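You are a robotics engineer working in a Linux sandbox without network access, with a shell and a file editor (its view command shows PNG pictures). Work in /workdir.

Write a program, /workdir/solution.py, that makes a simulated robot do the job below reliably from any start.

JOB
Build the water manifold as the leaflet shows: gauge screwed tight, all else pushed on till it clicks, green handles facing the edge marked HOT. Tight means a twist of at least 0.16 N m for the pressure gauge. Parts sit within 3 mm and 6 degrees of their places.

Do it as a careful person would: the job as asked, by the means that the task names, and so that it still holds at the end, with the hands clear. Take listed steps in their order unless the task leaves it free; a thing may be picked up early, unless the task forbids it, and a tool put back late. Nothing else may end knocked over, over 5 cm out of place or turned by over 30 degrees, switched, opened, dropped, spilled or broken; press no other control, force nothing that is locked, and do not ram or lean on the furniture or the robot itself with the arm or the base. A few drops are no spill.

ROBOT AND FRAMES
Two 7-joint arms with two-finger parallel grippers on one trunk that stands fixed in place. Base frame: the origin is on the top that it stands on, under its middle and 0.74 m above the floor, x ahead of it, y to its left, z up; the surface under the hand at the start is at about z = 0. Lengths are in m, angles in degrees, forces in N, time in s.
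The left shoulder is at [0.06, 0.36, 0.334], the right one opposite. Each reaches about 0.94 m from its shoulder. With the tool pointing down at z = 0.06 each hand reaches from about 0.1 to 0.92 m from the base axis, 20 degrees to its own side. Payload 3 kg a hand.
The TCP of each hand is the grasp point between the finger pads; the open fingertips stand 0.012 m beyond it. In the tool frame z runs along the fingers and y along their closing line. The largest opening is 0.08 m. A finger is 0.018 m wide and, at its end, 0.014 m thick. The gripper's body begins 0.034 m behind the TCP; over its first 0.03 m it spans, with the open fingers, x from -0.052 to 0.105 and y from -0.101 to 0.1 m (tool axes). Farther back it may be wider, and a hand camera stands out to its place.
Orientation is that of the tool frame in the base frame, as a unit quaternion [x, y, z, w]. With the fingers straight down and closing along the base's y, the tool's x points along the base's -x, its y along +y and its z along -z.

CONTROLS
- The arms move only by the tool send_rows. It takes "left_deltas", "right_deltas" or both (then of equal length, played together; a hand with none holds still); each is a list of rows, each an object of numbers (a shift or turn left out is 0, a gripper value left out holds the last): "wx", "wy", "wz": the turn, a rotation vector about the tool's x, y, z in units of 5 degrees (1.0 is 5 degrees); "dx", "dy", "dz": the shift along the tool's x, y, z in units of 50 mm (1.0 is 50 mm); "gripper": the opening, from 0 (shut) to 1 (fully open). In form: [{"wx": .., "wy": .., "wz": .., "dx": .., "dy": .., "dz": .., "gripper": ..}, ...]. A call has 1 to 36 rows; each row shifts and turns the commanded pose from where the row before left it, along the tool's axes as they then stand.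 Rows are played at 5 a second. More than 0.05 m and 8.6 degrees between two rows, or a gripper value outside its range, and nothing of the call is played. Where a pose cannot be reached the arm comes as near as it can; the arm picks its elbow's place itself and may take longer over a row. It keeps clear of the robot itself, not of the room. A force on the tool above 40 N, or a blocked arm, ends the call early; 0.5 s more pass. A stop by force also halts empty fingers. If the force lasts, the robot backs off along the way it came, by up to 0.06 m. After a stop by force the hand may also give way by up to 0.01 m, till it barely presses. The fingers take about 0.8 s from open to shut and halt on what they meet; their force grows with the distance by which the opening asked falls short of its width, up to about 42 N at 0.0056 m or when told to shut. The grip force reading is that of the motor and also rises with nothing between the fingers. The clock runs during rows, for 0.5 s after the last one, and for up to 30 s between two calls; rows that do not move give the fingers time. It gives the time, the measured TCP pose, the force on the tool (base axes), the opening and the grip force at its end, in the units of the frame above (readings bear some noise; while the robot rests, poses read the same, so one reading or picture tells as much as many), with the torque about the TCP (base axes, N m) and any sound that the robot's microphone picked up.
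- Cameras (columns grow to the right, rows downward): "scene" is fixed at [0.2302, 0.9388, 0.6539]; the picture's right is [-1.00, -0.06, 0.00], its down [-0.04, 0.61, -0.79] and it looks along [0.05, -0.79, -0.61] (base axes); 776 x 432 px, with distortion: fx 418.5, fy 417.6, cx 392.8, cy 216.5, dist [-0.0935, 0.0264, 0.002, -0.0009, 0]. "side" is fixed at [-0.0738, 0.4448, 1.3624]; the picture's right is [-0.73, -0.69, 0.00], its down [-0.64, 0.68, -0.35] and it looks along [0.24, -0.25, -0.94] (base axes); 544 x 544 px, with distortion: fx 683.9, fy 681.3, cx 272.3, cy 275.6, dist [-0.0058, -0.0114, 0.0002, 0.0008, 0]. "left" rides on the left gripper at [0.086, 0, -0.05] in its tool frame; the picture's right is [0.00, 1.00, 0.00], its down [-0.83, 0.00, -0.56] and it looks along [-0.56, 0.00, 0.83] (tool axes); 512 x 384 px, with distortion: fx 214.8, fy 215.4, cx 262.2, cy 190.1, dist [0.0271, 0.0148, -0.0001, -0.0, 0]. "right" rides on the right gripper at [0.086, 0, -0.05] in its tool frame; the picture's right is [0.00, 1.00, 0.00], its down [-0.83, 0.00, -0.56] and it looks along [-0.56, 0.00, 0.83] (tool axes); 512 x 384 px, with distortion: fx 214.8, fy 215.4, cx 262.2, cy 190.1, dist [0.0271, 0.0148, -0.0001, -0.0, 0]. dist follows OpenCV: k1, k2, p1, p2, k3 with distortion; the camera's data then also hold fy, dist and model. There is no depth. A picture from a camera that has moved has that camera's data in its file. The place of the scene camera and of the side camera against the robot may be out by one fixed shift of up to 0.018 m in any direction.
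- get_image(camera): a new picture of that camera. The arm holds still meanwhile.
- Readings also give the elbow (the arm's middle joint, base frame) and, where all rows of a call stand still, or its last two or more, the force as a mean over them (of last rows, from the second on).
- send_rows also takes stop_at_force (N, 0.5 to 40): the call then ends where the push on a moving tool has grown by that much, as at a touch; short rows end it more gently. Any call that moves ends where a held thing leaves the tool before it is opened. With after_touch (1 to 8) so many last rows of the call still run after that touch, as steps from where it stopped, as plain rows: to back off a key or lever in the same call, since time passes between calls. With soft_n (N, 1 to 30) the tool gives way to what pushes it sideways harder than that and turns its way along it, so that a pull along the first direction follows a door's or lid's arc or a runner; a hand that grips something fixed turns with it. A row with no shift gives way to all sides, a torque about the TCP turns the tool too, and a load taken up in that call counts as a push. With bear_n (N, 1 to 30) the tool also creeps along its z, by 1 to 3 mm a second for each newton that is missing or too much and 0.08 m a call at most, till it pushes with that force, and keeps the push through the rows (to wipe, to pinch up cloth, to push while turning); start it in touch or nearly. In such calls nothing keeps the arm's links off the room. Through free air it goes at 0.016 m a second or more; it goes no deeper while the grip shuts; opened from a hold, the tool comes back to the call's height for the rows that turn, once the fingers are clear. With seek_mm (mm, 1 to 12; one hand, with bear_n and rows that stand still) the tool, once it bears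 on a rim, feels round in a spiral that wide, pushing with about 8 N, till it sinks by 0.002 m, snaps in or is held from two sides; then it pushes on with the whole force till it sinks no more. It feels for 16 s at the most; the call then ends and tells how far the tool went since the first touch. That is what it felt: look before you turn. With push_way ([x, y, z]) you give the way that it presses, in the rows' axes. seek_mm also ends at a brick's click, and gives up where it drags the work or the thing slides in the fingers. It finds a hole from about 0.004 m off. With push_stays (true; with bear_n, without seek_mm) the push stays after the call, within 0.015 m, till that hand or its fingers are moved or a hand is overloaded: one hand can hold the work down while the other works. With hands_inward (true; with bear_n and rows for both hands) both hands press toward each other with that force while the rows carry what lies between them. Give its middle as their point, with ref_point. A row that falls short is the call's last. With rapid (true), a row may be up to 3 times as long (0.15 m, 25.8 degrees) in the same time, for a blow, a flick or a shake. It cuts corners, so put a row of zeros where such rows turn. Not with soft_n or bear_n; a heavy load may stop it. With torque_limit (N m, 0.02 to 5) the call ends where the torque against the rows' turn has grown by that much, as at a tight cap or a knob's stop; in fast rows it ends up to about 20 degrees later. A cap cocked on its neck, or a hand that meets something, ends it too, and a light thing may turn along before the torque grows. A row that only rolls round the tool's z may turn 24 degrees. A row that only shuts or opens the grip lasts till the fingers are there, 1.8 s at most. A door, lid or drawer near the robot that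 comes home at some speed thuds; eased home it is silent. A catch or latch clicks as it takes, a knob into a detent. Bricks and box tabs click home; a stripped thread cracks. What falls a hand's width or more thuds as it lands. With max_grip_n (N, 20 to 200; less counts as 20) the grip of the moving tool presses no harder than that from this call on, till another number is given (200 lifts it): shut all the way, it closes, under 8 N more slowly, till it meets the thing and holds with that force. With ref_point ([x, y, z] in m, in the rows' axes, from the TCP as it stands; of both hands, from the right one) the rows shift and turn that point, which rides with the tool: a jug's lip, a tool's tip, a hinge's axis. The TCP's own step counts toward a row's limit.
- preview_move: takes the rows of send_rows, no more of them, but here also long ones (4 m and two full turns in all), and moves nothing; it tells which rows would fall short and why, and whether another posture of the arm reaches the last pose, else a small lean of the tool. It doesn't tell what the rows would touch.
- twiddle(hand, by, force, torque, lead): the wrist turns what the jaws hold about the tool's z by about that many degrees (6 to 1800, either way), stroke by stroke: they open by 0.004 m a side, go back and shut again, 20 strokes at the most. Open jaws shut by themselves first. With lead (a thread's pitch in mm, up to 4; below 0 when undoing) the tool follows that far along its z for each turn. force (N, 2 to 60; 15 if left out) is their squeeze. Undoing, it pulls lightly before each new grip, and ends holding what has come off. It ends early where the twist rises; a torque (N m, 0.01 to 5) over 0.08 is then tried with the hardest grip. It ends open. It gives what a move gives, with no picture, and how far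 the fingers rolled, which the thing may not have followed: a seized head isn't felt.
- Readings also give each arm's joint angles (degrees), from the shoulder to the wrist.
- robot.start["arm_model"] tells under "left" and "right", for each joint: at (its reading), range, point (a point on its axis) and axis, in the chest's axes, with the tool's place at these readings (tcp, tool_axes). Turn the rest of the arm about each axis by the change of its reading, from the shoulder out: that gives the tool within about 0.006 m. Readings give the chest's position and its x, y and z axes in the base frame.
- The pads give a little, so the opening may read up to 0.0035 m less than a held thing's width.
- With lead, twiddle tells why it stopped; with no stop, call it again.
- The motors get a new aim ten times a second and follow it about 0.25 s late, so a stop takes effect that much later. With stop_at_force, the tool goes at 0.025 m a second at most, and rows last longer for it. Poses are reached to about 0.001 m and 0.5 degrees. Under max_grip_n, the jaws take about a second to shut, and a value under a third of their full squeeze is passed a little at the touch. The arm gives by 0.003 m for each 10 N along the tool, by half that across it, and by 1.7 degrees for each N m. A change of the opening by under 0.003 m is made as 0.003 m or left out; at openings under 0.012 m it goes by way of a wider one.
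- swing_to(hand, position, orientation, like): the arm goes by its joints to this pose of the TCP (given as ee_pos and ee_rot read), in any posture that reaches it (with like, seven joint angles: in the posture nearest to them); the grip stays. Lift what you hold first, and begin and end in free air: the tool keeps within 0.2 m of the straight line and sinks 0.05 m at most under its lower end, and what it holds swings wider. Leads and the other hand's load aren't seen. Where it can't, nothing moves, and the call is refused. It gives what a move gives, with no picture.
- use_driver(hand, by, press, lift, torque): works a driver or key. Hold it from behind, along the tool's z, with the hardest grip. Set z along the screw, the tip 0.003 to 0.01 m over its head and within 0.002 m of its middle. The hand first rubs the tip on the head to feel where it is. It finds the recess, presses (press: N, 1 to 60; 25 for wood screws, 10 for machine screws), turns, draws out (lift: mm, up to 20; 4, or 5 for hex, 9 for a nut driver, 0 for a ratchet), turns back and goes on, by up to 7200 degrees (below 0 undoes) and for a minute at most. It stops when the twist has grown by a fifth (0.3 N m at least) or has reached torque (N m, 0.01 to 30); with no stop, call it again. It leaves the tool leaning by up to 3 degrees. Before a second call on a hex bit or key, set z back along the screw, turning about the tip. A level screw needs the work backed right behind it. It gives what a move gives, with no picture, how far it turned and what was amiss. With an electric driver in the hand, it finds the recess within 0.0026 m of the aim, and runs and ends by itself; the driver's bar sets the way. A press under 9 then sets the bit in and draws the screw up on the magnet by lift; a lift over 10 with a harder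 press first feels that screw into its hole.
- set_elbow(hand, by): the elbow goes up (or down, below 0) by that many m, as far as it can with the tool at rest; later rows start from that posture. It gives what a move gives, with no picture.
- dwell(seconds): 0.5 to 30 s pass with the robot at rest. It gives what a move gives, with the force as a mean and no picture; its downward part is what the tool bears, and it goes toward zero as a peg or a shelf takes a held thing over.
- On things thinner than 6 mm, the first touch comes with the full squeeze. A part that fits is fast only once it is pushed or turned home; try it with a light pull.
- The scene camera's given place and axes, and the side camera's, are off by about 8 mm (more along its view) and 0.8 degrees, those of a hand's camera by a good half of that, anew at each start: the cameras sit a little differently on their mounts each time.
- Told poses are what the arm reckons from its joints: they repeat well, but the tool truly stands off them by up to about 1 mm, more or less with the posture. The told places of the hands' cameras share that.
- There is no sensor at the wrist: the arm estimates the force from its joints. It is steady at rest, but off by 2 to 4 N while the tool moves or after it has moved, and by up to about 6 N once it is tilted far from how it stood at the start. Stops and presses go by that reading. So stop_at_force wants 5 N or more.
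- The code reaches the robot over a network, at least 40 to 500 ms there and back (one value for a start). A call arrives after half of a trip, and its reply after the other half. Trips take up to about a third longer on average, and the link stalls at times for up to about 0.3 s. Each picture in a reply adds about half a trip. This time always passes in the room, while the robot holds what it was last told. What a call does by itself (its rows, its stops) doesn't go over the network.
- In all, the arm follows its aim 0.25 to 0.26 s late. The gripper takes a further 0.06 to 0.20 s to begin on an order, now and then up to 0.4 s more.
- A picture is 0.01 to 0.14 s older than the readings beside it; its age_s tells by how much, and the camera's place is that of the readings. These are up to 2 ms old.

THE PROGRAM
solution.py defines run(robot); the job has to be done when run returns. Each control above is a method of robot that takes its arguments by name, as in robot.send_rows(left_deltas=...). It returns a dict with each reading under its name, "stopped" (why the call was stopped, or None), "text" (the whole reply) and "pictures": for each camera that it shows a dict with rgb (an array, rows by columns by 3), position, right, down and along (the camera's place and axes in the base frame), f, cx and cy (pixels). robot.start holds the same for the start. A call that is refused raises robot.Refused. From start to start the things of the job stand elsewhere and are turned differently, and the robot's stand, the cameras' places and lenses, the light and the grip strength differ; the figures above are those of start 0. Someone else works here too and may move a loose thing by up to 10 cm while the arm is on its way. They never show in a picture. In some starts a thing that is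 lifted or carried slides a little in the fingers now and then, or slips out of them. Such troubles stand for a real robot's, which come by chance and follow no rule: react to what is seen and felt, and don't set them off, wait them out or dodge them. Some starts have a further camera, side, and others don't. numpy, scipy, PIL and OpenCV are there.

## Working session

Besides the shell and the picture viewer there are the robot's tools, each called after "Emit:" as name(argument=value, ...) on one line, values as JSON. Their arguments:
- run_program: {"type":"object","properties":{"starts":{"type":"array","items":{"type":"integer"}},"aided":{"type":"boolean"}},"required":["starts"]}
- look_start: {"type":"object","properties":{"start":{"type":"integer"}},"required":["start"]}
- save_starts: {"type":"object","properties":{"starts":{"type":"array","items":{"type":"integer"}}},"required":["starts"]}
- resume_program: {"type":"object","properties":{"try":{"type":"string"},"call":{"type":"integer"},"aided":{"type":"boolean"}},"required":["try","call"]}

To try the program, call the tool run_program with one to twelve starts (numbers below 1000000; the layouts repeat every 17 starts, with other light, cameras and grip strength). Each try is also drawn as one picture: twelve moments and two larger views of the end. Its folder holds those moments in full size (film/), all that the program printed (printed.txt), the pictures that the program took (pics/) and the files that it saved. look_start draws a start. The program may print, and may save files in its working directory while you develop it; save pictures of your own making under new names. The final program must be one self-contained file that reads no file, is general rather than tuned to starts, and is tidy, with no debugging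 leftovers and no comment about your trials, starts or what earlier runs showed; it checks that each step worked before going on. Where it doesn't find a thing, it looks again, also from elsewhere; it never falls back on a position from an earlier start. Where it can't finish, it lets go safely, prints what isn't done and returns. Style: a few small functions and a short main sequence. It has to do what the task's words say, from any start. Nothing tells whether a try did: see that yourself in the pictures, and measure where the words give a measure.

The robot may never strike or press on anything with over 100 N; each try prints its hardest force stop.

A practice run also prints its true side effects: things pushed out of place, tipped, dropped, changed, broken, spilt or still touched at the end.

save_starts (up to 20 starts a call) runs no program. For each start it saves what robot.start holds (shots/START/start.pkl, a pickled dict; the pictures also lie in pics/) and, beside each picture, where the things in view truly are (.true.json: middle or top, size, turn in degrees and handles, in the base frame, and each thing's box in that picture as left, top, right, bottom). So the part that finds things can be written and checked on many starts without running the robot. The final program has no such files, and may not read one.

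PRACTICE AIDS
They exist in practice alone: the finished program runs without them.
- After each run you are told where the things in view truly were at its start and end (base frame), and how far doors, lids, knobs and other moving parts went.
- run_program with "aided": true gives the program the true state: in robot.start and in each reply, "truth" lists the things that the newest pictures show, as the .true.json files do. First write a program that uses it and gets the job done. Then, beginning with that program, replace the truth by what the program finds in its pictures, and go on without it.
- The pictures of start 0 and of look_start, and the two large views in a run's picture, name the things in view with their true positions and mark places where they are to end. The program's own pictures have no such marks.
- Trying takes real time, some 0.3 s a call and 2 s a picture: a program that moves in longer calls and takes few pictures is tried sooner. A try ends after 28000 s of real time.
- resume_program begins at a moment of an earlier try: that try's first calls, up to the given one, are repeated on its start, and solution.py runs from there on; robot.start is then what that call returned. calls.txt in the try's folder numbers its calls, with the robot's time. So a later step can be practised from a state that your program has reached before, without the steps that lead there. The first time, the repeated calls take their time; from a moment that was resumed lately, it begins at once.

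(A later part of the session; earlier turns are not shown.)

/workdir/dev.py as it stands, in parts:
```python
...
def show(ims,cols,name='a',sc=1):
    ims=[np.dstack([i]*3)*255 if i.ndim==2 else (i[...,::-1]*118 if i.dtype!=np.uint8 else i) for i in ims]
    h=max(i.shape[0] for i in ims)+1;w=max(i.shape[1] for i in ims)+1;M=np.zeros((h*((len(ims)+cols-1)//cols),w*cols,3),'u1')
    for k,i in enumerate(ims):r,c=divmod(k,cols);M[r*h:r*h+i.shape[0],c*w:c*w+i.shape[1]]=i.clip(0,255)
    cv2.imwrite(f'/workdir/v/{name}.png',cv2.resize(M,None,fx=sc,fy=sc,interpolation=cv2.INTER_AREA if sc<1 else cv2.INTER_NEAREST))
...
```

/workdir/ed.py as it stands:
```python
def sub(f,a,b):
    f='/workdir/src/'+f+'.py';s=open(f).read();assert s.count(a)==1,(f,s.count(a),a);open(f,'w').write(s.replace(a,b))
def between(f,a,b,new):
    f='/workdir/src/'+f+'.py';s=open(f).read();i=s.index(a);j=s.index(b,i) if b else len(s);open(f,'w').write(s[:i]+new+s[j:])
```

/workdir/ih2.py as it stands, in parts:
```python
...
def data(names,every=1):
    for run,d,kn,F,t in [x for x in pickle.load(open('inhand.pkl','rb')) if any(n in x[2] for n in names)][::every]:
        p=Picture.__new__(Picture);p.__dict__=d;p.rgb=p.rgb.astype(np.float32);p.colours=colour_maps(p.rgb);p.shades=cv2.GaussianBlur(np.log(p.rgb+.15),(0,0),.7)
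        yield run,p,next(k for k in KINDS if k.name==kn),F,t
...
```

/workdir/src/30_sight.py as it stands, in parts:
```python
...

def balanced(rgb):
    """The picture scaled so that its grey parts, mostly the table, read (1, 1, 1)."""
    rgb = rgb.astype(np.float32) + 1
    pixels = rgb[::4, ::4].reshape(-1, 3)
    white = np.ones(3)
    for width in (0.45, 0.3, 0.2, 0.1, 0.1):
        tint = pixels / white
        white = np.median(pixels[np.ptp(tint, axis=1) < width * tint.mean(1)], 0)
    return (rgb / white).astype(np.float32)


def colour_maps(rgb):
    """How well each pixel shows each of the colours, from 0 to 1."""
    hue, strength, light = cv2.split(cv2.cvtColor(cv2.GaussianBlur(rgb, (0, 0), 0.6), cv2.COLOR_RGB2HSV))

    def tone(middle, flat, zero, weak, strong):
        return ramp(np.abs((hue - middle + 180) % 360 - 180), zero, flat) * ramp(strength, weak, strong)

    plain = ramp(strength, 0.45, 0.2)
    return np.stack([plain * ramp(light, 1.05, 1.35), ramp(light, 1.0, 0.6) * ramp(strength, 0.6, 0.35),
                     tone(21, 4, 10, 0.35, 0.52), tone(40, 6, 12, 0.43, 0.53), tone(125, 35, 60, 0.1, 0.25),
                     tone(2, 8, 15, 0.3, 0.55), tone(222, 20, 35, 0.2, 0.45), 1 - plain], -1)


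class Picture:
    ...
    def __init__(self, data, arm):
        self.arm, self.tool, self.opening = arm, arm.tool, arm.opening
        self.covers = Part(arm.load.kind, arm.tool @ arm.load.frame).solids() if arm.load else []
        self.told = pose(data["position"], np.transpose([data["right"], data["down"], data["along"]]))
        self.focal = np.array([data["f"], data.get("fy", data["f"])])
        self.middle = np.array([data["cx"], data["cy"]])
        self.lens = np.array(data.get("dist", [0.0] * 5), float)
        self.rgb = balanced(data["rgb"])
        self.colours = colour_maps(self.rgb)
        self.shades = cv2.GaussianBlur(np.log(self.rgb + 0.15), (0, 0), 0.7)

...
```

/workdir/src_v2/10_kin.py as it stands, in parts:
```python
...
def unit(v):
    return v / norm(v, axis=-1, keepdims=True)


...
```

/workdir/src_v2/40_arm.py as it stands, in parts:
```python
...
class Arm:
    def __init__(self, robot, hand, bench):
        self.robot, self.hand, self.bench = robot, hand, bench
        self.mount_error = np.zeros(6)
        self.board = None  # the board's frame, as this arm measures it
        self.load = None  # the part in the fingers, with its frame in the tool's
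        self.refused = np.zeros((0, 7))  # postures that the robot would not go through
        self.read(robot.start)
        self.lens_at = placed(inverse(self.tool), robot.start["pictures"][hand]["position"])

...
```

```bash
cd /workdir && cat src/60_plan.py src/70_work.py
```

```text
# ---------------------------------------------------------------- planning a move

FINGER_ROOM, HOVER, STRIDE = 0.008, 0.03, 0.03


@dataclass
class Station:
    """Tool frames that the arm can follow in straight lines from a posture: from above down to the work, or on."""
    track: np.ndarray
    joints: np.ndarray
    cost: float

    @property
    def tool(self):
        return self.track[3]


@dataclass
class Move:
    """An arm's grasp on a part that suits a goal."""
    arm: Arm
    part: Part
    grasp: Station
    cost: float


def open_for(kind):
    return 2 * (kind.body[0] + FINGER_ROOM)


def lift(part):
    return 0.055 if part.tilt < 10 and part.kind not in (VALVE, STOP) else 0.07


def descent(tool, rise):
    return [shifted(tool, height * UP) for height in np.linspace(rise, 0, 4)]


def best_station(arm, tracks, costs, balls, solids, near=None):
    """The best of the tracks that the arm can follow with these balls on its tool, or None."""
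    if not len(tracks):
        return None
    tracks = np.array(tracks)
    ends = [carried(balls, tracks[:, k]) for k in {3, tracks.shape[1] - 1}]
    room = np.min([gap for at in ends for gap in (room_gap(at, solids), ball_gap(at[:, :len(hand_balls(0))], FEET) - FOOT_ROOM)], 0)
    costs = costs + 150 * np.maximum(0.008 - room, 0)
    stations = []
    for k in np.argsort(costs):
        if room[k] > 0.002 and len(stations) < 3:
            joints, cost = arm.posture_for(tracks[k], balls, solids, near=near)
            if joints is not None:
                stations.append(Station(tracks[k], joints, cost + costs[k]))
    return min(stations, key=lambda station: station.cost, default=None)


def grasps(part):
    """Groups of tool frames that hold a part, with what speaks against each group; a group holds it alike."""
    kind, axes = part.kind, part.frame[:3, :3]
    if part.tilt < 12:
        heights, leans = [kind.grip_at], [0] if kind is GAUGE else [0, 15, 30, -15, -30, 42, -42]
    elif part.tilt > 168:
        heights, leans = [0.008, 0.036] if kind is GAUGE else [kind.length - kind.grip_at], [0, 30, 45, 60, -20, -28]
    else:
        heights, leans = [kind.grip_at] + {VALVE: [0.058], STOP: [0.015]}.get(kind, []), [0, 20, 35, 45, -20, -28]
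    for height, lean in itertools.product(heights, leans):
        centre = placed(part.frame, height * UP)
        lowest = 0.0145 * np.cos(np.radians(lean)) + 0.0095 * np.sin(np.radians(abs(lean)))
        centre[2] = max(centre[2], (part.balls() @ [0, 0, 1, -1]).min() + lowest, lowest)
        against = 0.015 * abs(lean) + 0.4 * (lean < 0) + 1.0 * (abs(lean) > 30 and part.tilt < 12)
        if 12 <= part.tilt <= 168:
            for yaw in (0, 180):
                yield [pose(centre, attitude(heading(axes[:, 2]) + yaw, lean))], against
        elif kind.handle:
            for spin, cost in ((0, 0), (20, 0.8), (-20, 0.8), (35, 1.5), (-35, 1.5), (180, 3), (150, 4), (210, 4)):
                yield [pose(centre, attitude(heading(-axes[:, 0]) + spin, lean))], against + cost
        else:
            yield [pose(centre, attitude(yaw, lean)) for yaw in range(0, 360, 10)], against


def seat(arm, load, place, near=None):
    """The station at which a load, given in the tool's frame, sits at its place."""
    kind, balls = load.kind, hand_balls(open_for(load.kind))
    if kind is GAUGE:
        if angle_between(load.frame[:3, 2], -UP) > 3 or norm(load.middle[:2]) > 0.0025:
            return None
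        balls = np.vstack([np.c_[balls[:, :3] @ turn(UP, spin), balls[:, 3]] for spin in range(0, 360, 30)])
    tools = [place.frame(arm.board) @ level(np.zeros(3), spin) @ inverse(load.frame)
             for spin in ([0] if kind.handle else range(0, 360, 15))]
    costs = np.array([0.004 * angle_between(tool[:3, 0], -arm.board[:3, 0]) + 0.04 * max(angle_between(tool[:3, 2], -UP) - 32, 0)
                      for tool in tools])
    return best_station(arm, [descent(tool, place.depth + HOVER) for tool in tools], costs, balls, arm.bench.solids(but=place.part), near)


def rest(arm, load, spots, near=None):
    """The station at which a load can be set down: upright if it may be, in an empty hole of its rack or on a spot."""
    kind, bench = load.kind, arm.bench
    rests = [(hole.foot, 0, 0) for hole in bench.holes if hole.kind is kind and room_over(hole.foot, bench.things()) > 0.012]
    tilts = [0] * (kind is not GAUGE) + [90, -90, 100, -100, 108, -108, 180] * (180 in kind.tilts)
    rests += [(spot, tilt, 1 + abs(tilt) / 20 + rank / 10) for rank, spot in enumerate(spots) for tilt in tilts]
    held_tilt = heading((attitude(0) @ load.frame[:3, 2])[[2, 0]])
    tracks, costs = [], []
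    for (spot, tilt, cost), yaw in itertools.product(rests, range(0, 360, 20)):
        axes = attitude(yaw, tilt - held_tilt)
        handle, _, along = (axes @ load.frame[:3, :3]).T
        if axes[2, 2] < -0.25 and not (kind.handle and handle[2] < -0.3):
            foot = spot + kind.at_rest(abs(tilt), heading(along), kind.length / 2)[:3, 3]
            tracks.append(descent(pose(foot - axes @ load.foot, axes), 0.06))
            costs.append(cost + (0.01 * angle_between(handle, -bench.board[:3, 0]) if kind.handle else 0))
    return best_station(arm, tracks, np.array(costs), hand_balls(open_for(kind)), bench.solids(), near)


def open_spots(bench, point):
    """A few points of the table that lie in the open, apart from each other and near the given one."""
    points = grid(bench.board, (0.2, 0.42), 0.01)
    points, spots = points[bench.in_the_open(points)], []
    while len(points) and len(spots) < 6:
        spots.append(points[norm(points - point, axis=1).argmin()])
        points = points[norm(points - spots[-1], axis=1) > 0.07]
    return spots


def ways_out(bench, part):
    """(way, gain): the ways in which a push brings a part nearer to open table, and by how much of the push."""
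    spacing, reach = 0.005, part.kind.radius + 0.003
    points = grid(level(part.middle * FLAT), 0.3, spacing)
    room = room_over(points, bench.racks + bench.things(but=part))
    left = np.where(bench.in_the_open(points, but=part), 0.0, 9.0)
    for _ in range(90):
        beside = ndimage.grey_erosion(left, structure=-norm(grid(np.eye(4), spacing, spacing), axis=-1))
        left = np.minimum(left, beside + 0.03 * ramp(room, reach + 0.004, reach - 0.004))
    middle, ways = len(points) // 2, []
    for yaw in range(0, 360, 15):
        way = turn(UP, yaw)[:, 0]
        cells = (middle + np.outer(np.linspace(0, STRIDE, 7), way[:2]) / spacing).T
        ahead, room_ahead = (ndimage.map_coordinates(values, cells, order=1) for values in (left, room))
        if room_ahead.min() >= min(room_ahead[0], reach) - 0.001 and ahead[-1] < ahead[0]:
            ways.append((way, min((ahead[0] - ahead[-1]) / STRIDE, 1)))
    return ways


def shove(arm, load, part, ways, near=None):
    """The station from which a long load, with its foot low behind a part, pushes the part along one of the ways."""
    tracks, costs = [], []
    for (way, gain), yaw, lean in itertools.product(ways, range(0, 360, 15), range(-45, 50, 15)):
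        axes = attitude(yaw, lean)
        along = axes @ load.frame[:3, 2]
        if along[2] > 0.75 and -0.55 < along @ way < 0.05:
            behind = ((part.balls()[:, :3] - part.middle) @ -way + part.balls()[:, 3]).max() + load.kind.radius + 0.005
            foot = part.middle * FLAT - behind * way + (0.004 + load.kind.radius * norm(along[:2])) * UP
            foot -= 0.005 * (along - (along @ way) * way) * FLAT
            tool = pose(foot - axes @ load.foot, axes)
            tracks.append(descent(tool, 0.05) + [shifted(tool, k * (STRIDE + 0.005) * way) for k in (0.5, 1)])
            costs.append(4 * (1 - gain) + norm(along[:2]) + 0.5 * abs(axes[:, 0] @ way))
    balls = np.vstack([hand_balls(2 * load.kind.body[0]), load.balls()])
    return best_station(arm, tracks, np.array(costs), balls, arm.bench.solids(but=part), near)


def plan(bench, parts, goals):
    """The easiest move that takes one of the parts so that one of the goals can be met, or None.

    A goal gives the station for an arm and its load, or None; earlier goals are preferred.
    """
    best, stations = None, {}
    options = [(against + norm(part.foot - FOOT[arm.hand]) + 0.5 * np.allclose(arm.joints, PARKED[arm.hand], atol=10), arm, part, tools)
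               for part in parts for tools, against in grasps(part) for arm in bench.arms.values()]
    for against, arm, part, tools in sorted(options, key=lambda option: option[0]):
        if best and against + 1.2 > best.cost:
            break
        grasp = best_station(arm, [descent(tool, lift(part)) for tool in tools], 0, hand_balls(open_for(part.kind)), bench.solids())
        if grasp is None:
            continue
        load = Part(part.kind, inverse(grasp.tool) @ part.frame)
        for rank, goal in enumerate(goals):
            key = (arm, goal, part.kind, *np.round(load.frame[:3, [2, 3, 0 if part.kind.handle else 2]], 3).ravel())
            if key not in stations:
                stations[key] = goal(arm, load)
            if stations[key]:
                cost = against + grasp.cost + stations[key].cost + rank + 0.002 * np.abs(grasp.joints - stations[key].joints).sum()
                if best is None or cost < best.cost:
                    best = Move(arm, part, grasp, cost)
    return best


# ---------------------------------------------------------------- handling the parts

PUSH = 31  # N: what a push fit is pressed with
TIGHT, THREAD_LEAD = 0.28, 1.4  # N m, and mm a turn
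HANDLE_SLACK = 3.5  # degrees
EASY = 7  # the cost of a move that needs no awkward posture


def grip(move):
    """Closes the fingers on a part, going by one more look from above it."""
    arm, part, kind, bench = move.arm, move.part, move.part.kind, move.arm.bench
    arm.set_opening(open_for(kind))
    arm.travel(move.grasp.joints)
    picture = arm.look()
    spin = 5 if kind.handle or 12 < part.tilt < 168 else 0
    frame, score = refine(kind, part.frame, [picture], level(part.middle), [.002, .002, 0, 0, 0, spin])
    note("hover", kind.name, score, part.foot, frame=frame)
    if score < LIKELY:
        bench.lose(part)
    for other in bench.loose:
        if other is not part and bench.gone(other, [picture]):
            bench.lose(other)
    tool = frame @ inverse(part.frame) @ move.grasp.tool
    part.frame = frame
    arm.line(shifted(tool, lift(part) * UP))
    arm.ease_to(tool)
    arm.set_opening(0)
    if not 0.008 < arm.opening < 2 * kind.radius + 0.003:
        arm.set_opening(open_for(kind))
        bench.lose(part)
    bench.forget(part)
    arm.load = Part(kind, inverse(arm.tool) @ frame)
    arm.load.frame[1, 3] = 0


def pick(move):
    grip(move)
    move.arm.ease_to(shifted(move.arm.aim, lift(move.part) * UP))


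def let_go(arm, rise):
    kind, arm.load = arm.load.kind, None
    arm.set_opening(max(arm.opening, open_for(kind)))
    arm.rise(rise)


def bring(arm, station, depth):
    """Carries the load to just over a station's hole, looking whether it has slid. Gives the tool's frame with it home."""
    kind, hold = arm.load.kind, arm.load.frame
    arm.travel(station.joints)
    pictures = [arm.look().of_load()]
    arm.ease_to(shifted(station.tool, (depth + 0.012) * UP))
    pictures.append(arm.look().of_load())
    pivot = pose(np.zeros(3), np.transpose([np.cross([0, 1, 0], hold[:3, 2]), [0, 1, 0], hold[:3, 2]]))
    seen, _ = refine(kind, hold, pictures, pivot, [.002, .0007, .002, .7, 3, 4 * bool(kind.handle)], lenient=1)
    slide = inverse(hold) @ seen
    slid = norm(slide[:3, 3] * [1, 1, 0.6]) > 0.0025 or Rot.from_matrix(slide[:3, :3]).magnitude() > np.radians(3.5)
    note_load(arm, pivot, hold, seen, slid)
    if slid:
        arm.load.frame = seen
    return station.tool @ hold @ inverse(arm.load.frame)


def feel_in(arm):
    """Feels round for the hole under the load."""
    arm.send([{"dx": 0.0}] * 3, bear_n=8, seek_mm=4, push_way=(arm.tool[:3, :3].T @ -UP).tolist())


def press(arm, place, home):
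    """Pushes the load down a little at a time, giving way sideways: hard only once it is in. True if it clicks."""
    at_rest = arm.force
    for _ in range(16):
        push, left = arm.force - at_rest, arm.tool[2, 3] - home[2, 3]
        limit = PUSH + 2 * min(place.tries, 2) if left < place.depth - 0.007 else GENTLE + 3
        if push[2] > limit or left < -0.006:
            break
        aside = 0.0001 * push * FLAT * (norm(push[:2]) > 3)
        reply = arm.line(shifted(arm.aim, aside - min(0.0003 * (limit + 3 - push[2]), 0.007) * UP), step=0.002)
        if "snap" in reply["text"] or "click" in reply["text"]:
            return True
        if reply["stopped"]:
            break
    return False


def push_on(arm, place, home):
    """Pushes the load home; where it lands on the rim, it is tried a little to each side."""
    for aside in [np.zeros(3)] + [0.003 * way for way in unit(home[:3, [0, 0, 1, 1]].T * FLAT) * [[1], [-1], [1], [-1]]]:
        arm.ease_to(shifted(home, aside + (place.depth + 0.003) * UP))
        place.fast = press(arm, place, home)
        note("pushed", place.fast, (arm.tool[:3, 3] - home[:3, 3]) * 1e3)
        if place.fast or arm.tool[2, 3] - home[2, 3] < place.depth - 0.008:
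            return tug(arm, place)
        arm.line(shifted(arm.tool, 0.006 * UP))
    raise Trouble("the %s does not go on" % place)


def tug(arm, place):
    """Takes the push off, and tries the part with a light pull."""
    height = arm.tool[2, 3]
    arm.line(shifted(arm.tool, 0.003 * UP))
    place.fast &= arm.tool[2, 3] - height < 0.0025


def screw_in(arm, place, home):
    """Sets the gauge into its socket and turns it till it is tight."""
    if seat(arm, arm.load, place) is None:
        raise Trouble("the gauge sits askew in the fingers")
    arm.ease_to(shifted(home, (place.depth + 0.004) * UP))
    arm.line(home, step=0.003, stop_at_force=6)
    feel_in(arm)
    if arm.tool[2, 3] - home[2, 3] > place.depth - 0.0015:
        raise Trouble("the gauge does not go into its socket")
    tighten(arm, place)


def tighten(arm, place):
    for _ in range(4):
        place.fast = bool(arm.read(arm.robot.twiddle(hand=arm.hand, by=720, lead=THREAD_LEAD, torque=TIGHT))["stopped"])
        if place.fast:
            break


def leave(arm, place):
    """Lets go of a part at its place, and looks whether it sits right."""
    kind, frame = place.kind, place.frame(arm.board)
    place.part, place.tries = Part(kind, frame), place.tries + 1
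    let_go(arm, place.depth + HOVER)
    askew = 0
    if kind.handle:
        pictures = [arm.look()] + arm.bench.views_of(place.part.middle, 0.15, [FROM_ABOVE])
        place.part, _ = fitted_to(kind, frame, pictures)
        askew = angle_between(place.part.frame[:3, 0], frame[:3, 0])
        note("handle", askew, frame=place.part.frame)
    place.done = place.fast and askew < HANDLE_SLACK


def fit(arm, places):
    """Fits the load at whichever of the places suits best."""
    seats = [(seat(arm, arm.load, place, arm.joints), rank, place) for rank, place in enumerate(places)]
    if not any(station for station, _, _ in seats):
        raise Trouble("there is no room for the hand at the %s" % places[0])
    station, _, place = min((s for s in seats if s[0]), key=lambda s: s[0].cost + s[1])
    note("fit", arm.hand, place)
    (screw_in if place.kind is GAUGE else push_on)(arm, place, bring(arm, station, place.depth))
    leave(arm, place)


def correct(bench, place):
    """Takes hold of a part at its place again, to turn its handle right or to make it fast."""
    move = plan(bench, [place.part], [partial(seat, place=place)])
    if move is None:
        raise Trouble("there is no room for the hand at the %s" % place)
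    arm = move.arm
    note("correct", arm.hand, place)
    grip(move)
    if place.kind.handle:
        arm.line(pose(arm.aim[:3, 3], place.frame(arm.board)[:3, :3] @ arm.load.frame[:3, :3].T), stop_at_force=2 * GENTLE)
    if place.kind is GAUGE:
        tighten(arm, place)
    elif not place.fast:
        place.fast = press(arm, place, arm.tool)
        tug(arm, place)
    leave(arm, place)


def put_down(arm):
    """Sets the load down: in its rack, or on open table."""
    bench, kind = arm.bench, arm.load.kind
    station = rest(arm, arm.load, open_spots(bench, arm.tool[:3, 3]), arm.joints)
    if station is None:
        raise Trouble("there is no room to put the %s down" % kind.name)
    part = Part(kind, station.tool @ arm.load.frame)
    note("put down", part.foot, part.tilt)
    in_rack = room_over(part.foot, bench.racks) < 0
    home = bring(arm, station, 0.02 * in_rack)
    arm.line(shifted(home, -0.004 * UP), step=0.002, stop_at_force=6)
    if in_rack and arm.tool[2, 3] - home[2, 3] > 0.006:
        feel_in(arm)
    if arm.tool[2, 3] - home[2, 3] > 0.006:
        bench.holes = [hole for hole in bench.holes if kind is GAUGE or norm(hole.foot - part.foot) > 0.01]
        raise Trouble("the %s does not go down" % kind.name)
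    if part.tilt < 12:
        bench.loose.append(Part(kind, level(part.foot, heading(part.frame[:3, 0]))))
    else:
        bench.lost_at = part.middle * FLAT
    let_go(arm, 0.07)


def nudge(bench, part, goals):
    """Pushes a part that no hand can take toward open table till one can, with a long part for a stick."""
    sticks = [other for other in bench.loose if other is not part and other.kind.length >= 0.1 and other.tilt < 12]
    move = plan(bench, sticks, [partial(shove, part=part, ways=ways_out(bench, part))])
    if move is None:
        bench.lose(part)
    arm = move.arm
    note("stick", arm.hand, move.part.kind.name)
    pick(move)
    while station := shove(arm, arm.load, part, ways_out(bench, part), arm.joints):
        arm.travel(station.joints)
        arm.ease_to(station.tool)
        arm.line(station.track[-1], step=0.003, stop_at_force=GENTLE)
        way = unit(station.track[-1][:3, 3] - station.tool[:3, 3])
        arm.line(shifted(arm.aim, -0.004 * way))
        arm.rise(0.05)
        picture, before = arm.look(), part.foot
        frames = likely_frames(part.kind, round(part.tilt), [picture], grid(level((part.middle + STRIDE * way) * FLAT), 0.035, 0.002))
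        found = parts_seen(part.kind, frames, [picture], 2)
        if not found or found[0][1] < LIKELY:
            bench.lose(part)
        part.frame = found[0][0].frame
        note("nudged", before, way, found[0][1], frame=part.frame)
        move = plan(bench, [part], goals)
        note("then", move and move.cost)
        if (part.foot - before) @ way < 0.003 or move and move.cost < EASY:
            break
    put_down(arm)
```

```bash
cd /workdir && cat src/80_main.py src/90_log.py; cat t2.py; cat dev.py; cat dr.py; cat x3.py
```

```text
# ---------------------------------------------------------------- the job

def advance(bench, places):
    """Does the next thing that brings these places nearer to being done."""
    parts = [part for part in bench.loose if part.kind is places[0].kind]
    seats = [partial(seat, place=place) for place in places]
    if holders := [arm for arm in bench.arms.values() if arm.load]:
        put_down(holders[0])
    elif any(map(bench.missing, KINDS)):
        bench.search()
    elif begun := [place for place in places if place.part]:
        correct(bench, begun[0])
    elif move := plan(bench, parts, seats):
        pick(move)
        fit(move.arm, places)
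    elif move := plan(bench, parts, [partial(rest, spots=open_spots(bench, parts[0].foot))]):
        pick(move)
        put_down(move.arm)
    else:
        nudge(bench, parts[0], seats)


def back_off(bench):
    """After a setback, takes the hands up and away from whatever they are near."""
    for arm in bench.arms.values():
        if room_gap(carried(arm.tool_balls(), arm.tool[None]), bench.solids())[0] < 0.02:
            arm.rise(0.05)


def complete(bench, places):
    """Works through one step of the leaflet."""
    setbacks = 0
    for _ in range(40):
        left = [place for place in places if not place.done]
        if not left:
            return
        try:
            if setbacks and bench.upset:
                bench.upset = False
                back_off(bench)
            advance(bench, left)
        except Trouble as trouble:
            print("Setback:", trouble)
            note("TROUBLE", trouble)
            setbacks, bench.upset = setbacks + 1, True
            if setbacks > 8:
                break
    raise Trouble("a step of the leaflet cannot be finished")


def run(robot):
    bench = Bench(robot)
    try:
        bench.survey()
        note("stock", len(bench.loose))
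        for places in bench.steps:
            complete(bench, places)
    except Trouble as trouble:
        print("Stopping:", trouble)
    for arm in bench.arms.values():
        arm.travel(PARKED[arm.hand])
    print("Not done:", ", ".join(str(place) for place in bench.places if not place.done) or "nothing")


# ---- development only
import time, traceback, pickle
np.set_printoptions(suppress=True, linewidth=220, precision=3)
LOG = open("log.txt", "w"); TRUTH = []; PICS = [0]; SAVE = []
def near_truth(mid, kind=None):
    ts = [t for t in TRUTH if kind is None or all(w in t["name"] for w in kind.name.split())]
    t = min(ts, key=lambda t: norm(np.array(t["centre"]) - mid), default=None)
    return t if t and norm(np.array(t["centre"]) - mid) < .06 else None
def note(*a, frame=None):
    a = [round(float(x), 3) if isinstance(x, (float, np.floating)) else x for x in a]
    if frame is not None:
        a += ["| est", (frame[:3, 3] * 1e3).round(1), round(heading(frame[:3, 0]) + 90, 1)]
        t = near_truth(frame[:3, 3] + .03 * frame[:3, 2])
        if t: a += ["true", t["name"][-8:], (np.array(t["centre"]) * 1e3).round(1), t.get("yaw"), t.get("tilt", "")]
    print("##", *a, file=LOG, flush=True)
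def note_off(arm, joints):
    if np.abs(arm.joints - joints).max() > 12: note("OFF", arm.hand, joints.round(), (arm.joints - joints).round())
def note_found(found):
    for part, score in found[:4]: note("found", part.kind.name, score, "mid", (part.middle * 1e3).round(1), "axis", part.frame[:3, 2].round(2), "x", part.frame[:3, 0].round(2))
    note("odd", [(t["name"][-8:], t["centre"], t.get("yaw"), t.get("tilt")) for t in TRUTH if t.get("tilt", 0) > 8])
def note_load(arm, pivot, hold, seen, slid):
    k = arm.load.kind; ch = inverse(pivot) @ seen @ inverse(hold) @ pivot; mid = np.array([.0055 * bool(k.handle), 0, k.length / 2])
    a = ["load", k.name, "SLID" * bool(slid), "foot", ((seen - hold)[:3, 3] @ pivot[:3, :3] * 1e3).round(1), "mid", ((placed(seen, mid) - placed(hold, mid)) @ pivot[:3, :3] * 1e3).round(1), "rot", Rot.from_matrix(ch[:3, :3]).as_rotvec(degrees=True).round(1)]
    fr = arm.tool @ hold; t = near_truth(placed(fr, mid), k)
    if t: a += ["TRUE", ((np.array(t["centre"]) - placed(fr, mid)) @ (arm.tool @ pivot)[:3, :3] * 1e3).round(1), round((t["yaw"] - heading(fr[:3, 0]) - 90 + 180) % 360 - 180) if k.handle else "", "tilt", t.get("tilt")]
    note(*a)
class Logged:
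    def __init__(s, r): s.r = r; s.start = r.start; s.Refused = r.Refused; s.n = 0
    def __getattr__(s, name):
        def call(**k):
            s.n += 1
            try: rep = getattr(s.r, name)(**k)
            except s.r.Refused as e:
                print(s.n, name, "REFUSED", e, file=LOG, flush=True); raise
            if rep.get("truth"): TRUTH[:] = rep["truth"]; SAVE.append((s.n, name, rep["truth"])); pickle.dump(SAVE, open("truth.pkl", "wb"))
            if name == "get_image":
                PICS[0] += 1; print(s.n, "pic", PICS[0], k["camera"], file=LOG, flush=True); return rep
            h = k.get("hand") or ("left" if "left_deltas" in k else "right")
            ex = [l.replace("the force on the tool changed by as much as was asked", "FORCE").split("; the commanded")[0][:200] for l in rep["text"].split("\n") if not l.startswith(("left", "right", "chest", "time_s", "stops so far"))]
            o = {a: b for a, b in k.items() if a not in ("hand", "position", "orientation", "like", "push_way") and "deltas" not in a}
            g = [r["gripper"] for r in k.get(h + "_deltas", []) if "gripper" in r]
            if name != "swing_to" or rep["stopped"]:
                print(s.n, name[:4], h[0], o or "", "g%.2f" % g[-1] if g else "", "t%.0f" % rep["time_s"], (np.array(rep[h + "_ee_pos"]) * 1e3).round(1), "F", np.array(rep[h + "_force"]).round(1), "w", rep[h + "_width"], rep[h + "_grip_force"], ex or "", file=LOG, flush=True)
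            elif ex: print(s.n, "swing", ex, file=LOG, flush=True)
            return rep
        return call
_run = run
def run(robot):
    t = time.process_time()
    try: _run(Logged(robot))
    except BaseException:
        traceback.print_exc(file=LOG); print("CRASH", traceback.format_exc()[-300:])
    print("cpu", round(time.process_time() - t), file=LOG, flush=True)
from ih4 import *
import itertools
D=list(loads(['stub','arrestor','valve','stop','gauge']));R=collections.defaultdict(list)
def shift_px(a,b,k,hold):
    q=a.of_load();c=q.project(placed(hold,k.length*UP));r=int(abs(q.project(placed(hold,k.length*UP)+[0,min(k.radius,.011),0])[0]-c[0])*.8);x,y=c.round().astype(int)
    def g(p):
        s=cv2.GaussianBlur(p.shades.mean(2),(0,0),1);return np.abs(cv2.Sobel(s,-1,0,1))
    y1=min(y+r//2,372);t=g(a)[y-int(1.5*r):y1,x-r:x+r];w=g(b)[y-int(1.5*r)-10:y1+10,x-r-10:x+r+10]
    m=cv2.matchTemplate(w,t,cv2.TM_CCOEFF_NORMED);i=np.unravel_index(m.argmax(),m.shape);return i[0]-10,i[1]-10,m.max(),m[10,10]
for key,g in itertools.groupby(D,key=lambda d:(d[0],d[1].move)):
    g=list(g)
    if len(g)<3:continue
    k=g[0][2];hold=inverse(g[0][1].tool)@g[0][3];a,b=g[0][1],g[-1][1]
    v=[fit1(k,hold,[p.of_load()],1,[.002,.0007,.002,.7,3,4*bool(k.handle)])[6] for p in(a,b)];s=shift_px(a,b,k,hold)
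    R[k.name.split()[-1]].append('%.1f/%d,%d,%.1f'%(v[1]-v[0],s[0],s[1],s[2]))
for n,r in R.items():print(n,' '.join(r))
import glob
exec(''.join(open(f).read() for f in sorted(glob.glob('/workdir/src/[0-8]*.py'))))
np.set_printoptions(suppress=True,linewidth=200,precision=3)
A=np.array
import json,types,pickle,time
MOUNT=None
def load_run(d,skip0=True):
    global MOUNT
    st=pickle.load(open('/workdir/shots/0/start.pkl','rb'));p=st['pictures']['right']
    MOUNT=pose([.0864,0,-.0505],np.transpose([[0,1,0],[-.827,0,-.562],[-.562,0,.827]]))
    arms={h:types.SimpleNamespace(hand=h,mount_error=np.zeros(6),opening=.08,tool=None,load=None) for h in HANDS};P=[]
    for f in sorted(glob.glob(d+'/pics/*t.png')):
        if skip0 and '/000_' in f:continue
        j=json.load(open(f[:-4]+'.json'));j['rgb']=cv2.imread(f)[:,:,::-1];a=arms[f[:-4].split('_')[-1]]
        a.tool=pose(j['position'],np.transpose([j['right'],j['down'],j['along']]))@np.linalg.inv(MOUNT)
        P.append(Picture(j,a));P[-1].name=f
    return arms,P
def show(ims,cols,name='a',sc=1):
    ims=[np.dstack([i]*3)*255 if i.ndim==2 else (i[...,::-1]*118 if i.dtype!=np.uint8 else i) for i in ims]
    h=max(i.shape[0] for i in ims)+1;w=max(i.shape[1] for i in ims)+1;M=np.zeros((h*((len(ims)+cols-1)//cols),w*cols,3),'u1')
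    for k,i in enumerate(ims):r,c=divmod(k,cols);M[r*h:r*h+i.shape[0],c*w:c*w+i.shape[1]]=i.clip(0,255)
    cv2.imwrite(f'/workdir/v/{name}.png',cv2.resize(M,None,fx=sc,fy=sc,interpolation=cv2.INTER_AREA if sc<1 else cv2.INTER_NEAREST))
def truth(s):
    import fake;return fake.Fake(s%17,globals()).start['truth']
def overlay(p,lines,centre,half=60,sc=4,dots=()):
    c=p.project(centre).round().astype(int);M=np.float32([[sc,0,-(c[0]-half)*sc],[0,sc,-(c[1]-half)*sc]])
    im=cv2.warpAffine((p.rgb[...,::-1]*118).clip(0,255).astype('u1'),M,(2*half*sc,2*half*sc),flags=cv2.INTER_CUBIC)
    for l in lines:
        u=(p.project(l)-c+half)*sc
        if np.abs(u).max()<9000:cv2.polylines(im,[(u*16).astype(np.int32)],False,(255,255,0),1,cv2.LINE_AA,4)
    for d,col in dots:
        for u in ((p.project(d)-c+half)*sc).reshape(-1,2):cv2.circle(im,tuple(int(x) for x in u.clip(-99,9999)),1,col,-1)
    return im
def circ(F,z,r):
    t=np.linspace(0,2*np.pi,50);return placed(F,np.c_[r*np.cos(t),r*np.sin(t),z+0*t])
E11=np.r_[A([9.06,.81,8.54])/1e3,np.radians([.21,-.02,.3])]
from dev import *
import dev
def note(*a,**k):pass
dev.note=note
def mkpic(d):
    p=Picture.__new__(Picture);p.__dict__=dict(d);p.arm=types.SimpleNamespace(hand=d['hand'],mount_error=d['mount_error']);p.covers=[]
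    p.rgb=d['rgb'].astype(np.float32);p.colours=colour_maps(p.rgb);p.shades=cv2.GaussianBlur(np.log(p.rgb+.15),(0,0),.7);return p
KN={k.name:k for k in KINDS}
def mkbench(x):
    b=Bench.__new__(Bench);b.steps=leaflet_steps();b.places=[p for s in b.steps for p in s];b.unseen=[]
    b.arms={h:types.SimpleNamespace(board=x['board'],load=None) for h in HANDS}
    b.fixtures=[{'Box':Box,'Rod':Rod}[n](**d) for n,d in x['fixtures']];b.racks=[Box(**d) for d in x['racks']]
    b.loose=[Part(KN[n],f) for n,f in x['loose']];return b
def drops(runs=('020_start1','020_start2','020_start3','020_start11')):
    for r in runs:
        D=pickle.load(open(f'runs/{r}/drops.pkl','rb'))
        for i,(tag,pics,tr,x) in enumerate(D):
            if tag.startswith('near'):yield r[4:],KN[tag[5:]],[mkpic(d) for d in D[i-1][1]],[mkpic(d) for d in pics],mkbench(x),x
def mo(p,k,F,half=50,sc=3):
    eye=((p.camera[:3,3]-F[:3,3])@F[:3,:3])[None];pt,inw,col,seen=k.edges(eye)
    return overlay(p,[],placed(F,[0,0,k.length*.5]),half,sc,dots=[(placed(F,pt[0][seen[0]]),(255,255,0))])
if __name__=='__main__':
    ims=[]
    for r,k,far,near,b,x in drops():
        if k is ARRESTOR and x['true'][0]['tilt']>80:
            c=A(x['true'][0]['centre']);print(r,c,x['true'][0],len(far),len(near))
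            f=b.find(k,near,c,.05)
            if f:
                part,s=f[0];print(s,part.middle,part.tilt);p=max(near,key=lambda p:-angle_between(p.camera[:3,3]-c,UP));ims.append(mo(p,k,part.frame,85,2.5 and 3))
    show(ims,3,sc=.85)


DATA = []
def keep(tag, pics, extra=None):
    out = []
    for p in pics:
        d = {k: v for k, v in p.__dict__.items() if k not in ("arm", "colours", "shades", "rgb", "covers")}
        d.update(rgb=p.rgb.astype(np.float16), hand=p.arm.hand, mount_error=p.arm.mount_error); out.append(d)
    DATA.append((tag, out, list(TRUTH), extra)); pickle.dump(DATA, open("drops.pkl", "wb"))
def dump(b):
    return dict(board=b.board, fixtures=[(type(s).__name__, s.__dict__) for s in b.fixtures], racks=[s.__dict__ for s in b.racks], loose=[(p.kind.name, p.frame) for p in b.loose])
def _run(robot):
    b = Bench(robot); b.survey(); note("stock", len(b.loose))
    rng = np.random.default_rng(int(abs(b.board[0, 3]) * 1e7))
    for kind in (GAUGE, ARRESTOR, VALVE, BLUE_STUB, STOP, VALVE, RED_STUB, ARRESTOR, STOP):
        try:
            parts = [p for p in b.loose if p.kind is kind and not b.gone(p, [])]
            places = [p for p in b.places if p.kind is kind]; pl = places[rng.integers(len(places))]
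            m = plan(b, parts, [partial(seat, place=pl)])
            if not m: note("no move", kind.name); continue
            a = m.arm; grip(m); p0 = a.look(); a.ease_to(shifted(a.aim, lift(m.part) * UP)); keep("held " + kind.name, [p0, a.look()], a.load.frame)
            st = seat(a, a.load, pl, a.joints); path = a.route(st.joints); f = rng.uniform(0, 1) ** 1.5 * (len(path) - 1); k = int(f)
            a.travel(path[k] + (f - k) * (path[k + 1] - path[k]))
            at = a.tool[:3, 3].copy(); a.load = None; a.set_opening(.08); robot.dwell(seconds=2); note("dropped", kind.name, at)
            keep("far " + kind.name, b.views_of(at * FLAT, .24, FROM_THREE_SIDES), dict(dump(b), at=at))
            ts = [t for t in TRUTH if all(w in t["name"] for w in kind.name.split()) and min([norm(p.middle - t["centre"]) for p in b.loose]) > .012 and t["centre"] not in SEEN]
            SEEN.extend(t["centre"] for t in ts)
            note("truth", [(t["centre"], t.get("yaw"), t.get("tilt")) for t in ts])
            c = np.array(ts[0]["centre"]) if ts else at * FLAT
            keep("near " + kind.name, b.views_of(c, .15, FROM_THREE_SIDES), dict(dump(b), at=at, true=ts))
        except Trouble as e:
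            note("TROUBLE", e)
            for a in b.arms.values():
                if a.load: a.load = None; a.set_opening(.08)
            back_off(b)
SEEN = []
```

```bash
cd /workdir && cat ih4.py ih3.py ih2.py sv.py ev.py | head -120; ls runs | tr '\n' ' '
```

```text
from ih2 import *
def loads(names,every=1):
    for run,p,k,F,t in data(names,every):
        p.covers=[];yield run,p,k,F,t
def fit1(k,hold,pics,len_,spread):
    pivot=pose(np.zeros(3),np.transpose([np.cross([0,1,0],hold[:3,2]),[0,1,0],hold[:3,2]]))
    seen,s=refine(k,hold,pics,pivot,spread,lenient=len_)
    ch=inverse(pivot)@seen@inverse(hold)@pivot;top=k.length*UP
    return np.r_[(seen-hold)[:3,3]@pivot[:3,:3]*1e3,Rot.from_matrix(ch[:3,:3]).as_rotvec(degrees=True),pics[0].project(placed(seen,top))[1]-pics[0].project(placed(hold,top))[1],s]
if __name__=='__main__':
  D=list(loads(['stub','arrestor','valve','stop'],2));print(len(D))
  for len_ in map(float,sys.argv[1:]):
    R=collections.defaultdict(list)
    for run,p,k,F,t in D:
        R[k.name.split()[-1]].append(fit1(k,inverse(p.tool)@F,[p.of_load()],len_,[.002,.0007,.002,.7,3,4*bool(k.handle)]))
    print('lenient',len_)
    for n,r in R.items():report(n,r)
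"""in-hand pairs from runs of the new logger"""
from sv import *
import re
def run_pics(run):
    d='runs/'+run;arms,_,_=survey_data(run)
    T={n:t for n,name,t in pickle.load(open(d+'/truth.pkl','rb'))}
    M=pose([.0864,0,-.0505],np.transpose([[0,1,0],[-.827,0,-.562],[-.562,0,.827]]))
    files={int(f.split('/')[-1].split('_')[0]):f for f in glob.glob(d+'/pics/*t.png') if '/000_' not in f}
    order=sorted(files);w={'left':.08,'right':.08};out=[];recent=[]
    def pic(n,call,h):
        f=files[order[n-1]];j=json.load(open(f[:-4]+'.json'));j['rgb']=cv2.imread(f)[:,:,::-1];a=arms[h]
        a.tool=pose(j['position'],np.transpose([j['right'],j['down'],j['along']]))@np.linalg.inv(M);a.opening=w[h]
        p=Picture(j,a);p.name=f;p.truth=T.get(call,[]);return p
    for l in open(d+'/log.txt'):
        m=re.match(r'(\d+) (send|twid|swin) ([lr]) .* w (\S+) ',l)
        if m:w['left' if m[3]=='l' else 'right']=float(m[4])
        m=re.match(r'(\d+) pic (\d+) (\w+)',l)
        if m:recent.append((int(m[2]),int(m[1]),m[3]))
        if l.startswith('## load'):
            k=next(k for k in KINDS if k.name in l);out.append((k,[pic(*r) for r in recent[-2:]],l.strip()))
    return out
def true_frame(k,p):
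    tcp=p.tool[:3,3]
    if k is GAUGE:return level(tcp-k.grip_at*UP)
    ts=[t for t in p.truth if all(w in t['name'] for w in k.name.split()) and norm(A(t['centre'])[:2]-tcp[:2])<.015]
    if not ts:return level(tcp-k.grip_at*UP)
    t=ts[0];R=turn(UP,t['yaw']-90);return pose(A(t['centre'])-.0055*R[:,0]*(k is VALVE)-k.length/2*UP,R)
def model_overlay(p,k,F,half=62,sc=5):
    eye=((p.camera[:3,3]-F[:3,3])@F[:3,:3])[None];pt,inw,col,seen=k.edges(eye)
    return overlay(p,[],placed(F,[0,0,k.length*.62]),half,sc,dots=[(placed(F,pt[0][seen[0]]),(255,255,0))])
if __name__=='__main__':
    L=[x for x in run_pics('018_start4') if x[0] is ARRESTOR]+[x for x in run_pics('018_start0') if x[0] is RED_STUB]
    show([model_overlay(p,k,true_frame(k,p),80,2) for k,ps,l in L for p in ps],4)
    for k,ps,l in L:print(l,[p.name for p in ps])
from ih import *
import collections,sys
def data(names,every=1):
    for run,d,kn,F,t in [x for x in pickle.load(open('inhand.pkl','rb')) if any(n in x[2] for n in names)][::every]:
        p=Picture.__new__(Picture);p.__dict__=d;p.rgb=p.rgb.astype(np.float32);p.colours=colour_maps(p.rgb);p.shades=cv2.GaussianBlur(np.log(p.rgb+.15),(0,0),.7)
        yield run,p,next(k for k in KINDS if k.name==kn),F,t
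def pivot(p):
    y=unit(p.tool[:3,1]*[1,1,0]);return pose(p.tool[:3,3],np.transpose([np.cross(y,UP),y,UP]))
def err(p,G,F):
    piv=pivot(p);r=Rot.from_matrix(piv[:3,:3].T@G[:3,:3]@F[:3,:3].T@piv[:3,:3]).as_rotvec(degrees=True)
    return np.r_[(G[:3,3]-F[:3,3])@piv[:3,:3]*1e3,r]
def report(n,r):
    r=A(r);print(' ',n,len(r),'med',np.median(r,0).round(1),'sd',r.std(0).round(1),'max',np.abs(r-np.median(r,0)).max(0).round(1),flush=True)
"""survey data: pictures + calibration + true parts"""
from dev import *
import os,fake
def true_parts(s):
    out=[]
    for t in truth(s):
        k=next(k for k in KINDS if all(w in t['name'] for w in k.name.split()));R=turn(UP,t['yaw']-90)
        out.append(Part(k,pose(A(t['centre'])*[1,1,0]-.0055*R[:,0]*(k is VALVE),R)))
    return out+[Part(GAUGE,level(A([.37,-.195,.008])))]
def survey_data(run):
    d='runs/'+run;s=int(run.split('start')[1])
    fs=sorted([f for f in glob.glob(d+'/pics/*t.png') if '/000_' not in f],key=lambda f:int(f.split('/')[-1].split('_')[0]))[:17]
    M=pose([.0864,0,-.0505],np.transpose([[0,1,0],[-.827,0,-.562],[-.562,0,.827]]))
    arms={h:types.SimpleNamespace(hand=h,mount_error=np.zeros(6),opening=.08,tool=None,load=None) for h in HANDS};P=[]
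    for f in fs:
        j=json.load(open(f[:-4]+'.json'));j['rgb']=cv2.imread(f)[:,:,::-1];a=arms[f[:-4].split('_')[-1]]
        a.tool=pose(j['position'],np.transpose([j['right'],j['down'],j['along']]))@np.linalg.inv(M)
        P.append(Picture(j,a));P[-1].name=f
    if not os.path.exists(d+'/cal2.pkl'):
        b=level(A([.315,.19,0]));cal={}
        for h in HANDS:
            ps=[p for p in P if p.arm.hand==h][:7 if h=='right' else 4];cal[h]=(calibrate(arms[h],ps,b,.002),arms[h].mount_error.copy())
        pickle.dump(cal,open(d+'/cal2.pkl','wb'))
    for h,(b,e) in pickle.load(open(d+'/cal2.pkl','rb')).items():arms[h].mount_error=e;arms[h].board=b
    return arms,P,true_parts(s)
RUNS=['014_start1','015_start2','015_start3','015_start4','015_start6','017_start12','017_start35','017_start36','017_start7','017_start8','017_start9','018_start0']+['013_start%d'%k for k in(17,18,19,20,21,22,23,24,27,32)]
if __name__=='__main__':
    for run in RUNS:
        try:arms,P,T=survey_data(run)
        except Exception as e:print(run,'ERR',e);continue
        o=run+' %d '%len(P)+''.join(p.arm.hand[0] for p in P)
        print(o,[(a.board[:2,3]*1e3).round(1) for a in arms.values()])
from dr import *
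from sv import *
import collections,sys,dev
def surv(runs):
    TR=collections.defaultdict(list);FA=collections.defaultdict(list);ER=collections.defaultdict(list)
    for run in runs:
        arms,P,T=survey_data(run);P=P[3:];b=Bench.__new__(Bench);b.loose=[];b.places=[];b.fixtures=board_solids(arms['right'].board)
        L=pickle.load(open('leaf.pkl','rb'));s=int(run.split('start')[1])%17
        if s in L:b.fixtures.append(Box(*L[s]))
        for k in KINDS:
            fr=likely_frames(k,0,P,grid(level(WORK_AREA[0]),WORK_AREA[1],.003));found=parts_seen(k,b.possible(k,fr),P,9);ts=[t for t in T if t.kind is k];n=0;fa=[0]
            for p,sc in found:
                t=min(ts,key=lambda t:norm(t.foot-p.foot));d=(p.foot-t.foot)*1e3
                if norm(d)<5 and not getattr(t,'hit',0):t.hit=1;n+=1;TR[k.name].append(sc);ER[k.name].append(np.r_[d[:2],(heading(p.frame[:3,0])-heading(t.frame[:3,0])+180)%360-180 if k.handle else 0]);b.loose.append(p)
                elif k is STOP and p.foot[0]>.37 and p.foot[1]>.35 and sc>.25 and len(fa)==1 and not getattr(b,'x',0):b.x=1
                else:fa.append(sc)
            FA[k.name].append(max(fa))
            if n<len(ts):print('MISS',run,k.name,n,len(ts))
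    for k in TR:print(k,'true',np.percentile(TR[k],[0,5,50,100]).round(2),'false',np.percentile(FA[k],[50,90,100]).round(2),'err',np.mean(ER[k],0).round(1),np.std(ER[k],0).round(1),np.abs(ER[k]).max(0).round(1))
if __name__=='__main__':
    for a in sys.argv[1:]:
        dev.DEEP,dev.OUT,dev.WIDE=map(float,a.split(','));print(a);surv(RUNS[:12:2]+['015_start4'])
002_start0 003_start0 004_start11 005_start11 006_start11 007_start11 008_start11 009_start11 010_start11 011_start11 012_start11 013_start17 013_start18 013_start19 013_start20 013_start21 013_start22 013_start23 013_start24 013_start27 013_start32 014_start1 015_start2 015_start3 015_start4 015_start6 016_start6 017_start12 017_start35 017_start36 017_start7 017_start8 017_start9 018_start0 018_start4 019_start4 020_start1 020_start11 020_start2 020_start3 
```

```bash
cd /workdir && cp -r src src_v3 && cat > e1.py <<'EOF'
from ed import *
between('30_sight','def balanced(rgb):','def colour_maps','''def grey_of(rgb, white, widths):
    """The colour of the picture's grey parts, mostly the table, narrowed down from a first guess."""
    pixels = rgb[::4, ::4].reshape(-1, 3)
    for width in widths:
        tint = pixels / white
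        off = np.ptp(tint, axis=1) / tint.mean(1)
        white = np.median(pixels[off <= max(width, np.quantile(off, 0.02))], 0)
    return white


def balanced(rgb, casts):
    """The picture scaled so that grey reads (1, 1, 1). Its colour cast is added to those of its camera so far."""
    rgb = rgb.astype(np.float32) + 1
    casts.append(unit(grey_of(rgb, np.ones(3), (0.45, 0.3, 0.2, 0.1, 0.1))))
    return (rgb / grey_of(rgb, np.median(casts, 0), (0.12, 0.1))).astype(np.float32)


''')
sub('30_sight','balanced(data["rgb"])','balanced(data["rgb"], arm.casts)')
sub('40_arm','''        self.mount_error = np.zeros(6)
''','''        self.mount_error, self.casts = np.zeros(6), []  # of its camera
''')
EOF
python e1.py && sed -i 's/mount_error=np.zeros(6),opening/mount_error=np.zeros(6),casts=[],opening/' dev.py sv.py && cat > t3.py <<'EOF'
from dev import *
import sys
for run in ['020_start1','020_start2','020_start3','020_start11','018_start0','017_start36']:
    fs=sorted([f for f in glob.glob('runs/'+run+'/pics/*t.png') if '/000_' not in f],key=lambda f:int(f.split('/')[-1].split('_')[0]))
    C={'left':[],'right':[]};O={'left':[],'right':[]};N={'left':[],'right':[]}
    for f in fs:
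        h=f[:-4].split('_')[-1];rgb=cv2.imread(f)[:,:,::-1];b=balanced(rgb,C[h]);w=(rgb[50,50]+1.)/b[50,50]
        O[h].append(C[h][-1][0]/C[h][-1][2]);N[h].append(w[0]/w[2])
    for h in O:
        if O[h]:print(run,h,len(O[h]),'old',np.percentile(O[h],[0,50,100]).round(2),'new',np.percentile(N[h],[0,50,100]).round(2))
EOF
python t3.py
```

```text
020_start1 left 57 old [0.97 0.99 1.06] new [0.97 0.99 1.04]
020_start1 right 33 old [0.91 0.93 0.98] new [0.91 0.92 0.97]
020_start2 left 45 old [1.  1.  1.1] new [1.   1.01 1.05]
020_start2 right 36 old [0.99 1.01 1.05] new [0.99 1.01 1.03]
020_start3 left 68 old [0.89 0.91 0.99] new [0.89 0.9  0.96]
020_start3 right 19 old [0.89 0.9  0.9 ] new [0.89 0.9  0.9 ]
020_start11 left 52 old [0.94 0.96 1.05] new [0.94 0.96 1.05]
020_start11 right 46 old [0.94 0.95 1.03] new [0.94 0.95 1.02]
018_start0 left 23 old [0.94 0.95 1.04] new [0.94 0.95 1.05]
018_start0 right 10 old [0.96 0.97 1.01] new [0.96 0.97 1.01]
017_start36 left 71 old [1.   1.01 1.11] new [1.   1.01 1.11]
017_start36 right 35 old [1.05 1.07 1.09] new [1.05 1.07 1.09]
```

```bash
cd /workdir && cat > e1.py <<'EOF'
from ed import *
sub('30_sight','''    return (rgb / grey_of(rgb, np.median(casts, 0), (0.12, 0.1))).astype(np.float32)
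''','''    cast = np.median(casts, 0)
    return (rgb / cast / norm(grey_of(rgb, cast, [0.08]))).astype(np.float32)
''')
EOF
python e1.py; cat > t3.py <<'EOF'
from dev import *
import sys
ims=[]
for run in ['020_start1','020_start2','020_start11','017_start36']:
    fs=sorted([f for f in glob.glob('runs/'+run+'/pics/*t.png') if '/000_' not in f],key=lambda f:int(f.split('/')[-1].split('_')[0]))
    C={'left':[],'right':[]};L=[]
    for f in fs:
        h=f[:-4].split('_')[-1];rgb=cv2.imread(f)[:,:,::-1];b=balanced(rgb,C[h]);w=(rgb[50,50]+1.)/b[50,50]
        old=grey_of(rgb.astype('f4')+1,np.ones(3),(0.45, 0.3, 0.2, 0.1, 0.1))
        L.append((old[0]/old[2]/(w[0]/w[2]),w.mean()/old.mean(),rgb,old,b))
    print(run,np.percentile([l[1] for l in L],[0,5,50,95,100]).round(2))
    l=max(L,key=lambda l:l[0]);ims+=[((l[2]+1)/l[3]).astype('f4'),l[4]]
show(ims,4,sc=.5)
EOF
python t3.py
```

```text
020_start1 [0.98 0.99 1.   1.03 1.07]
020_start2 [0.98 1.   1.   1.01 1.05]
020_start11 [0.78 0.93 1.   1.02 1.15]
017_start36 [0.99 1.   1.   1.02 1.13]
```

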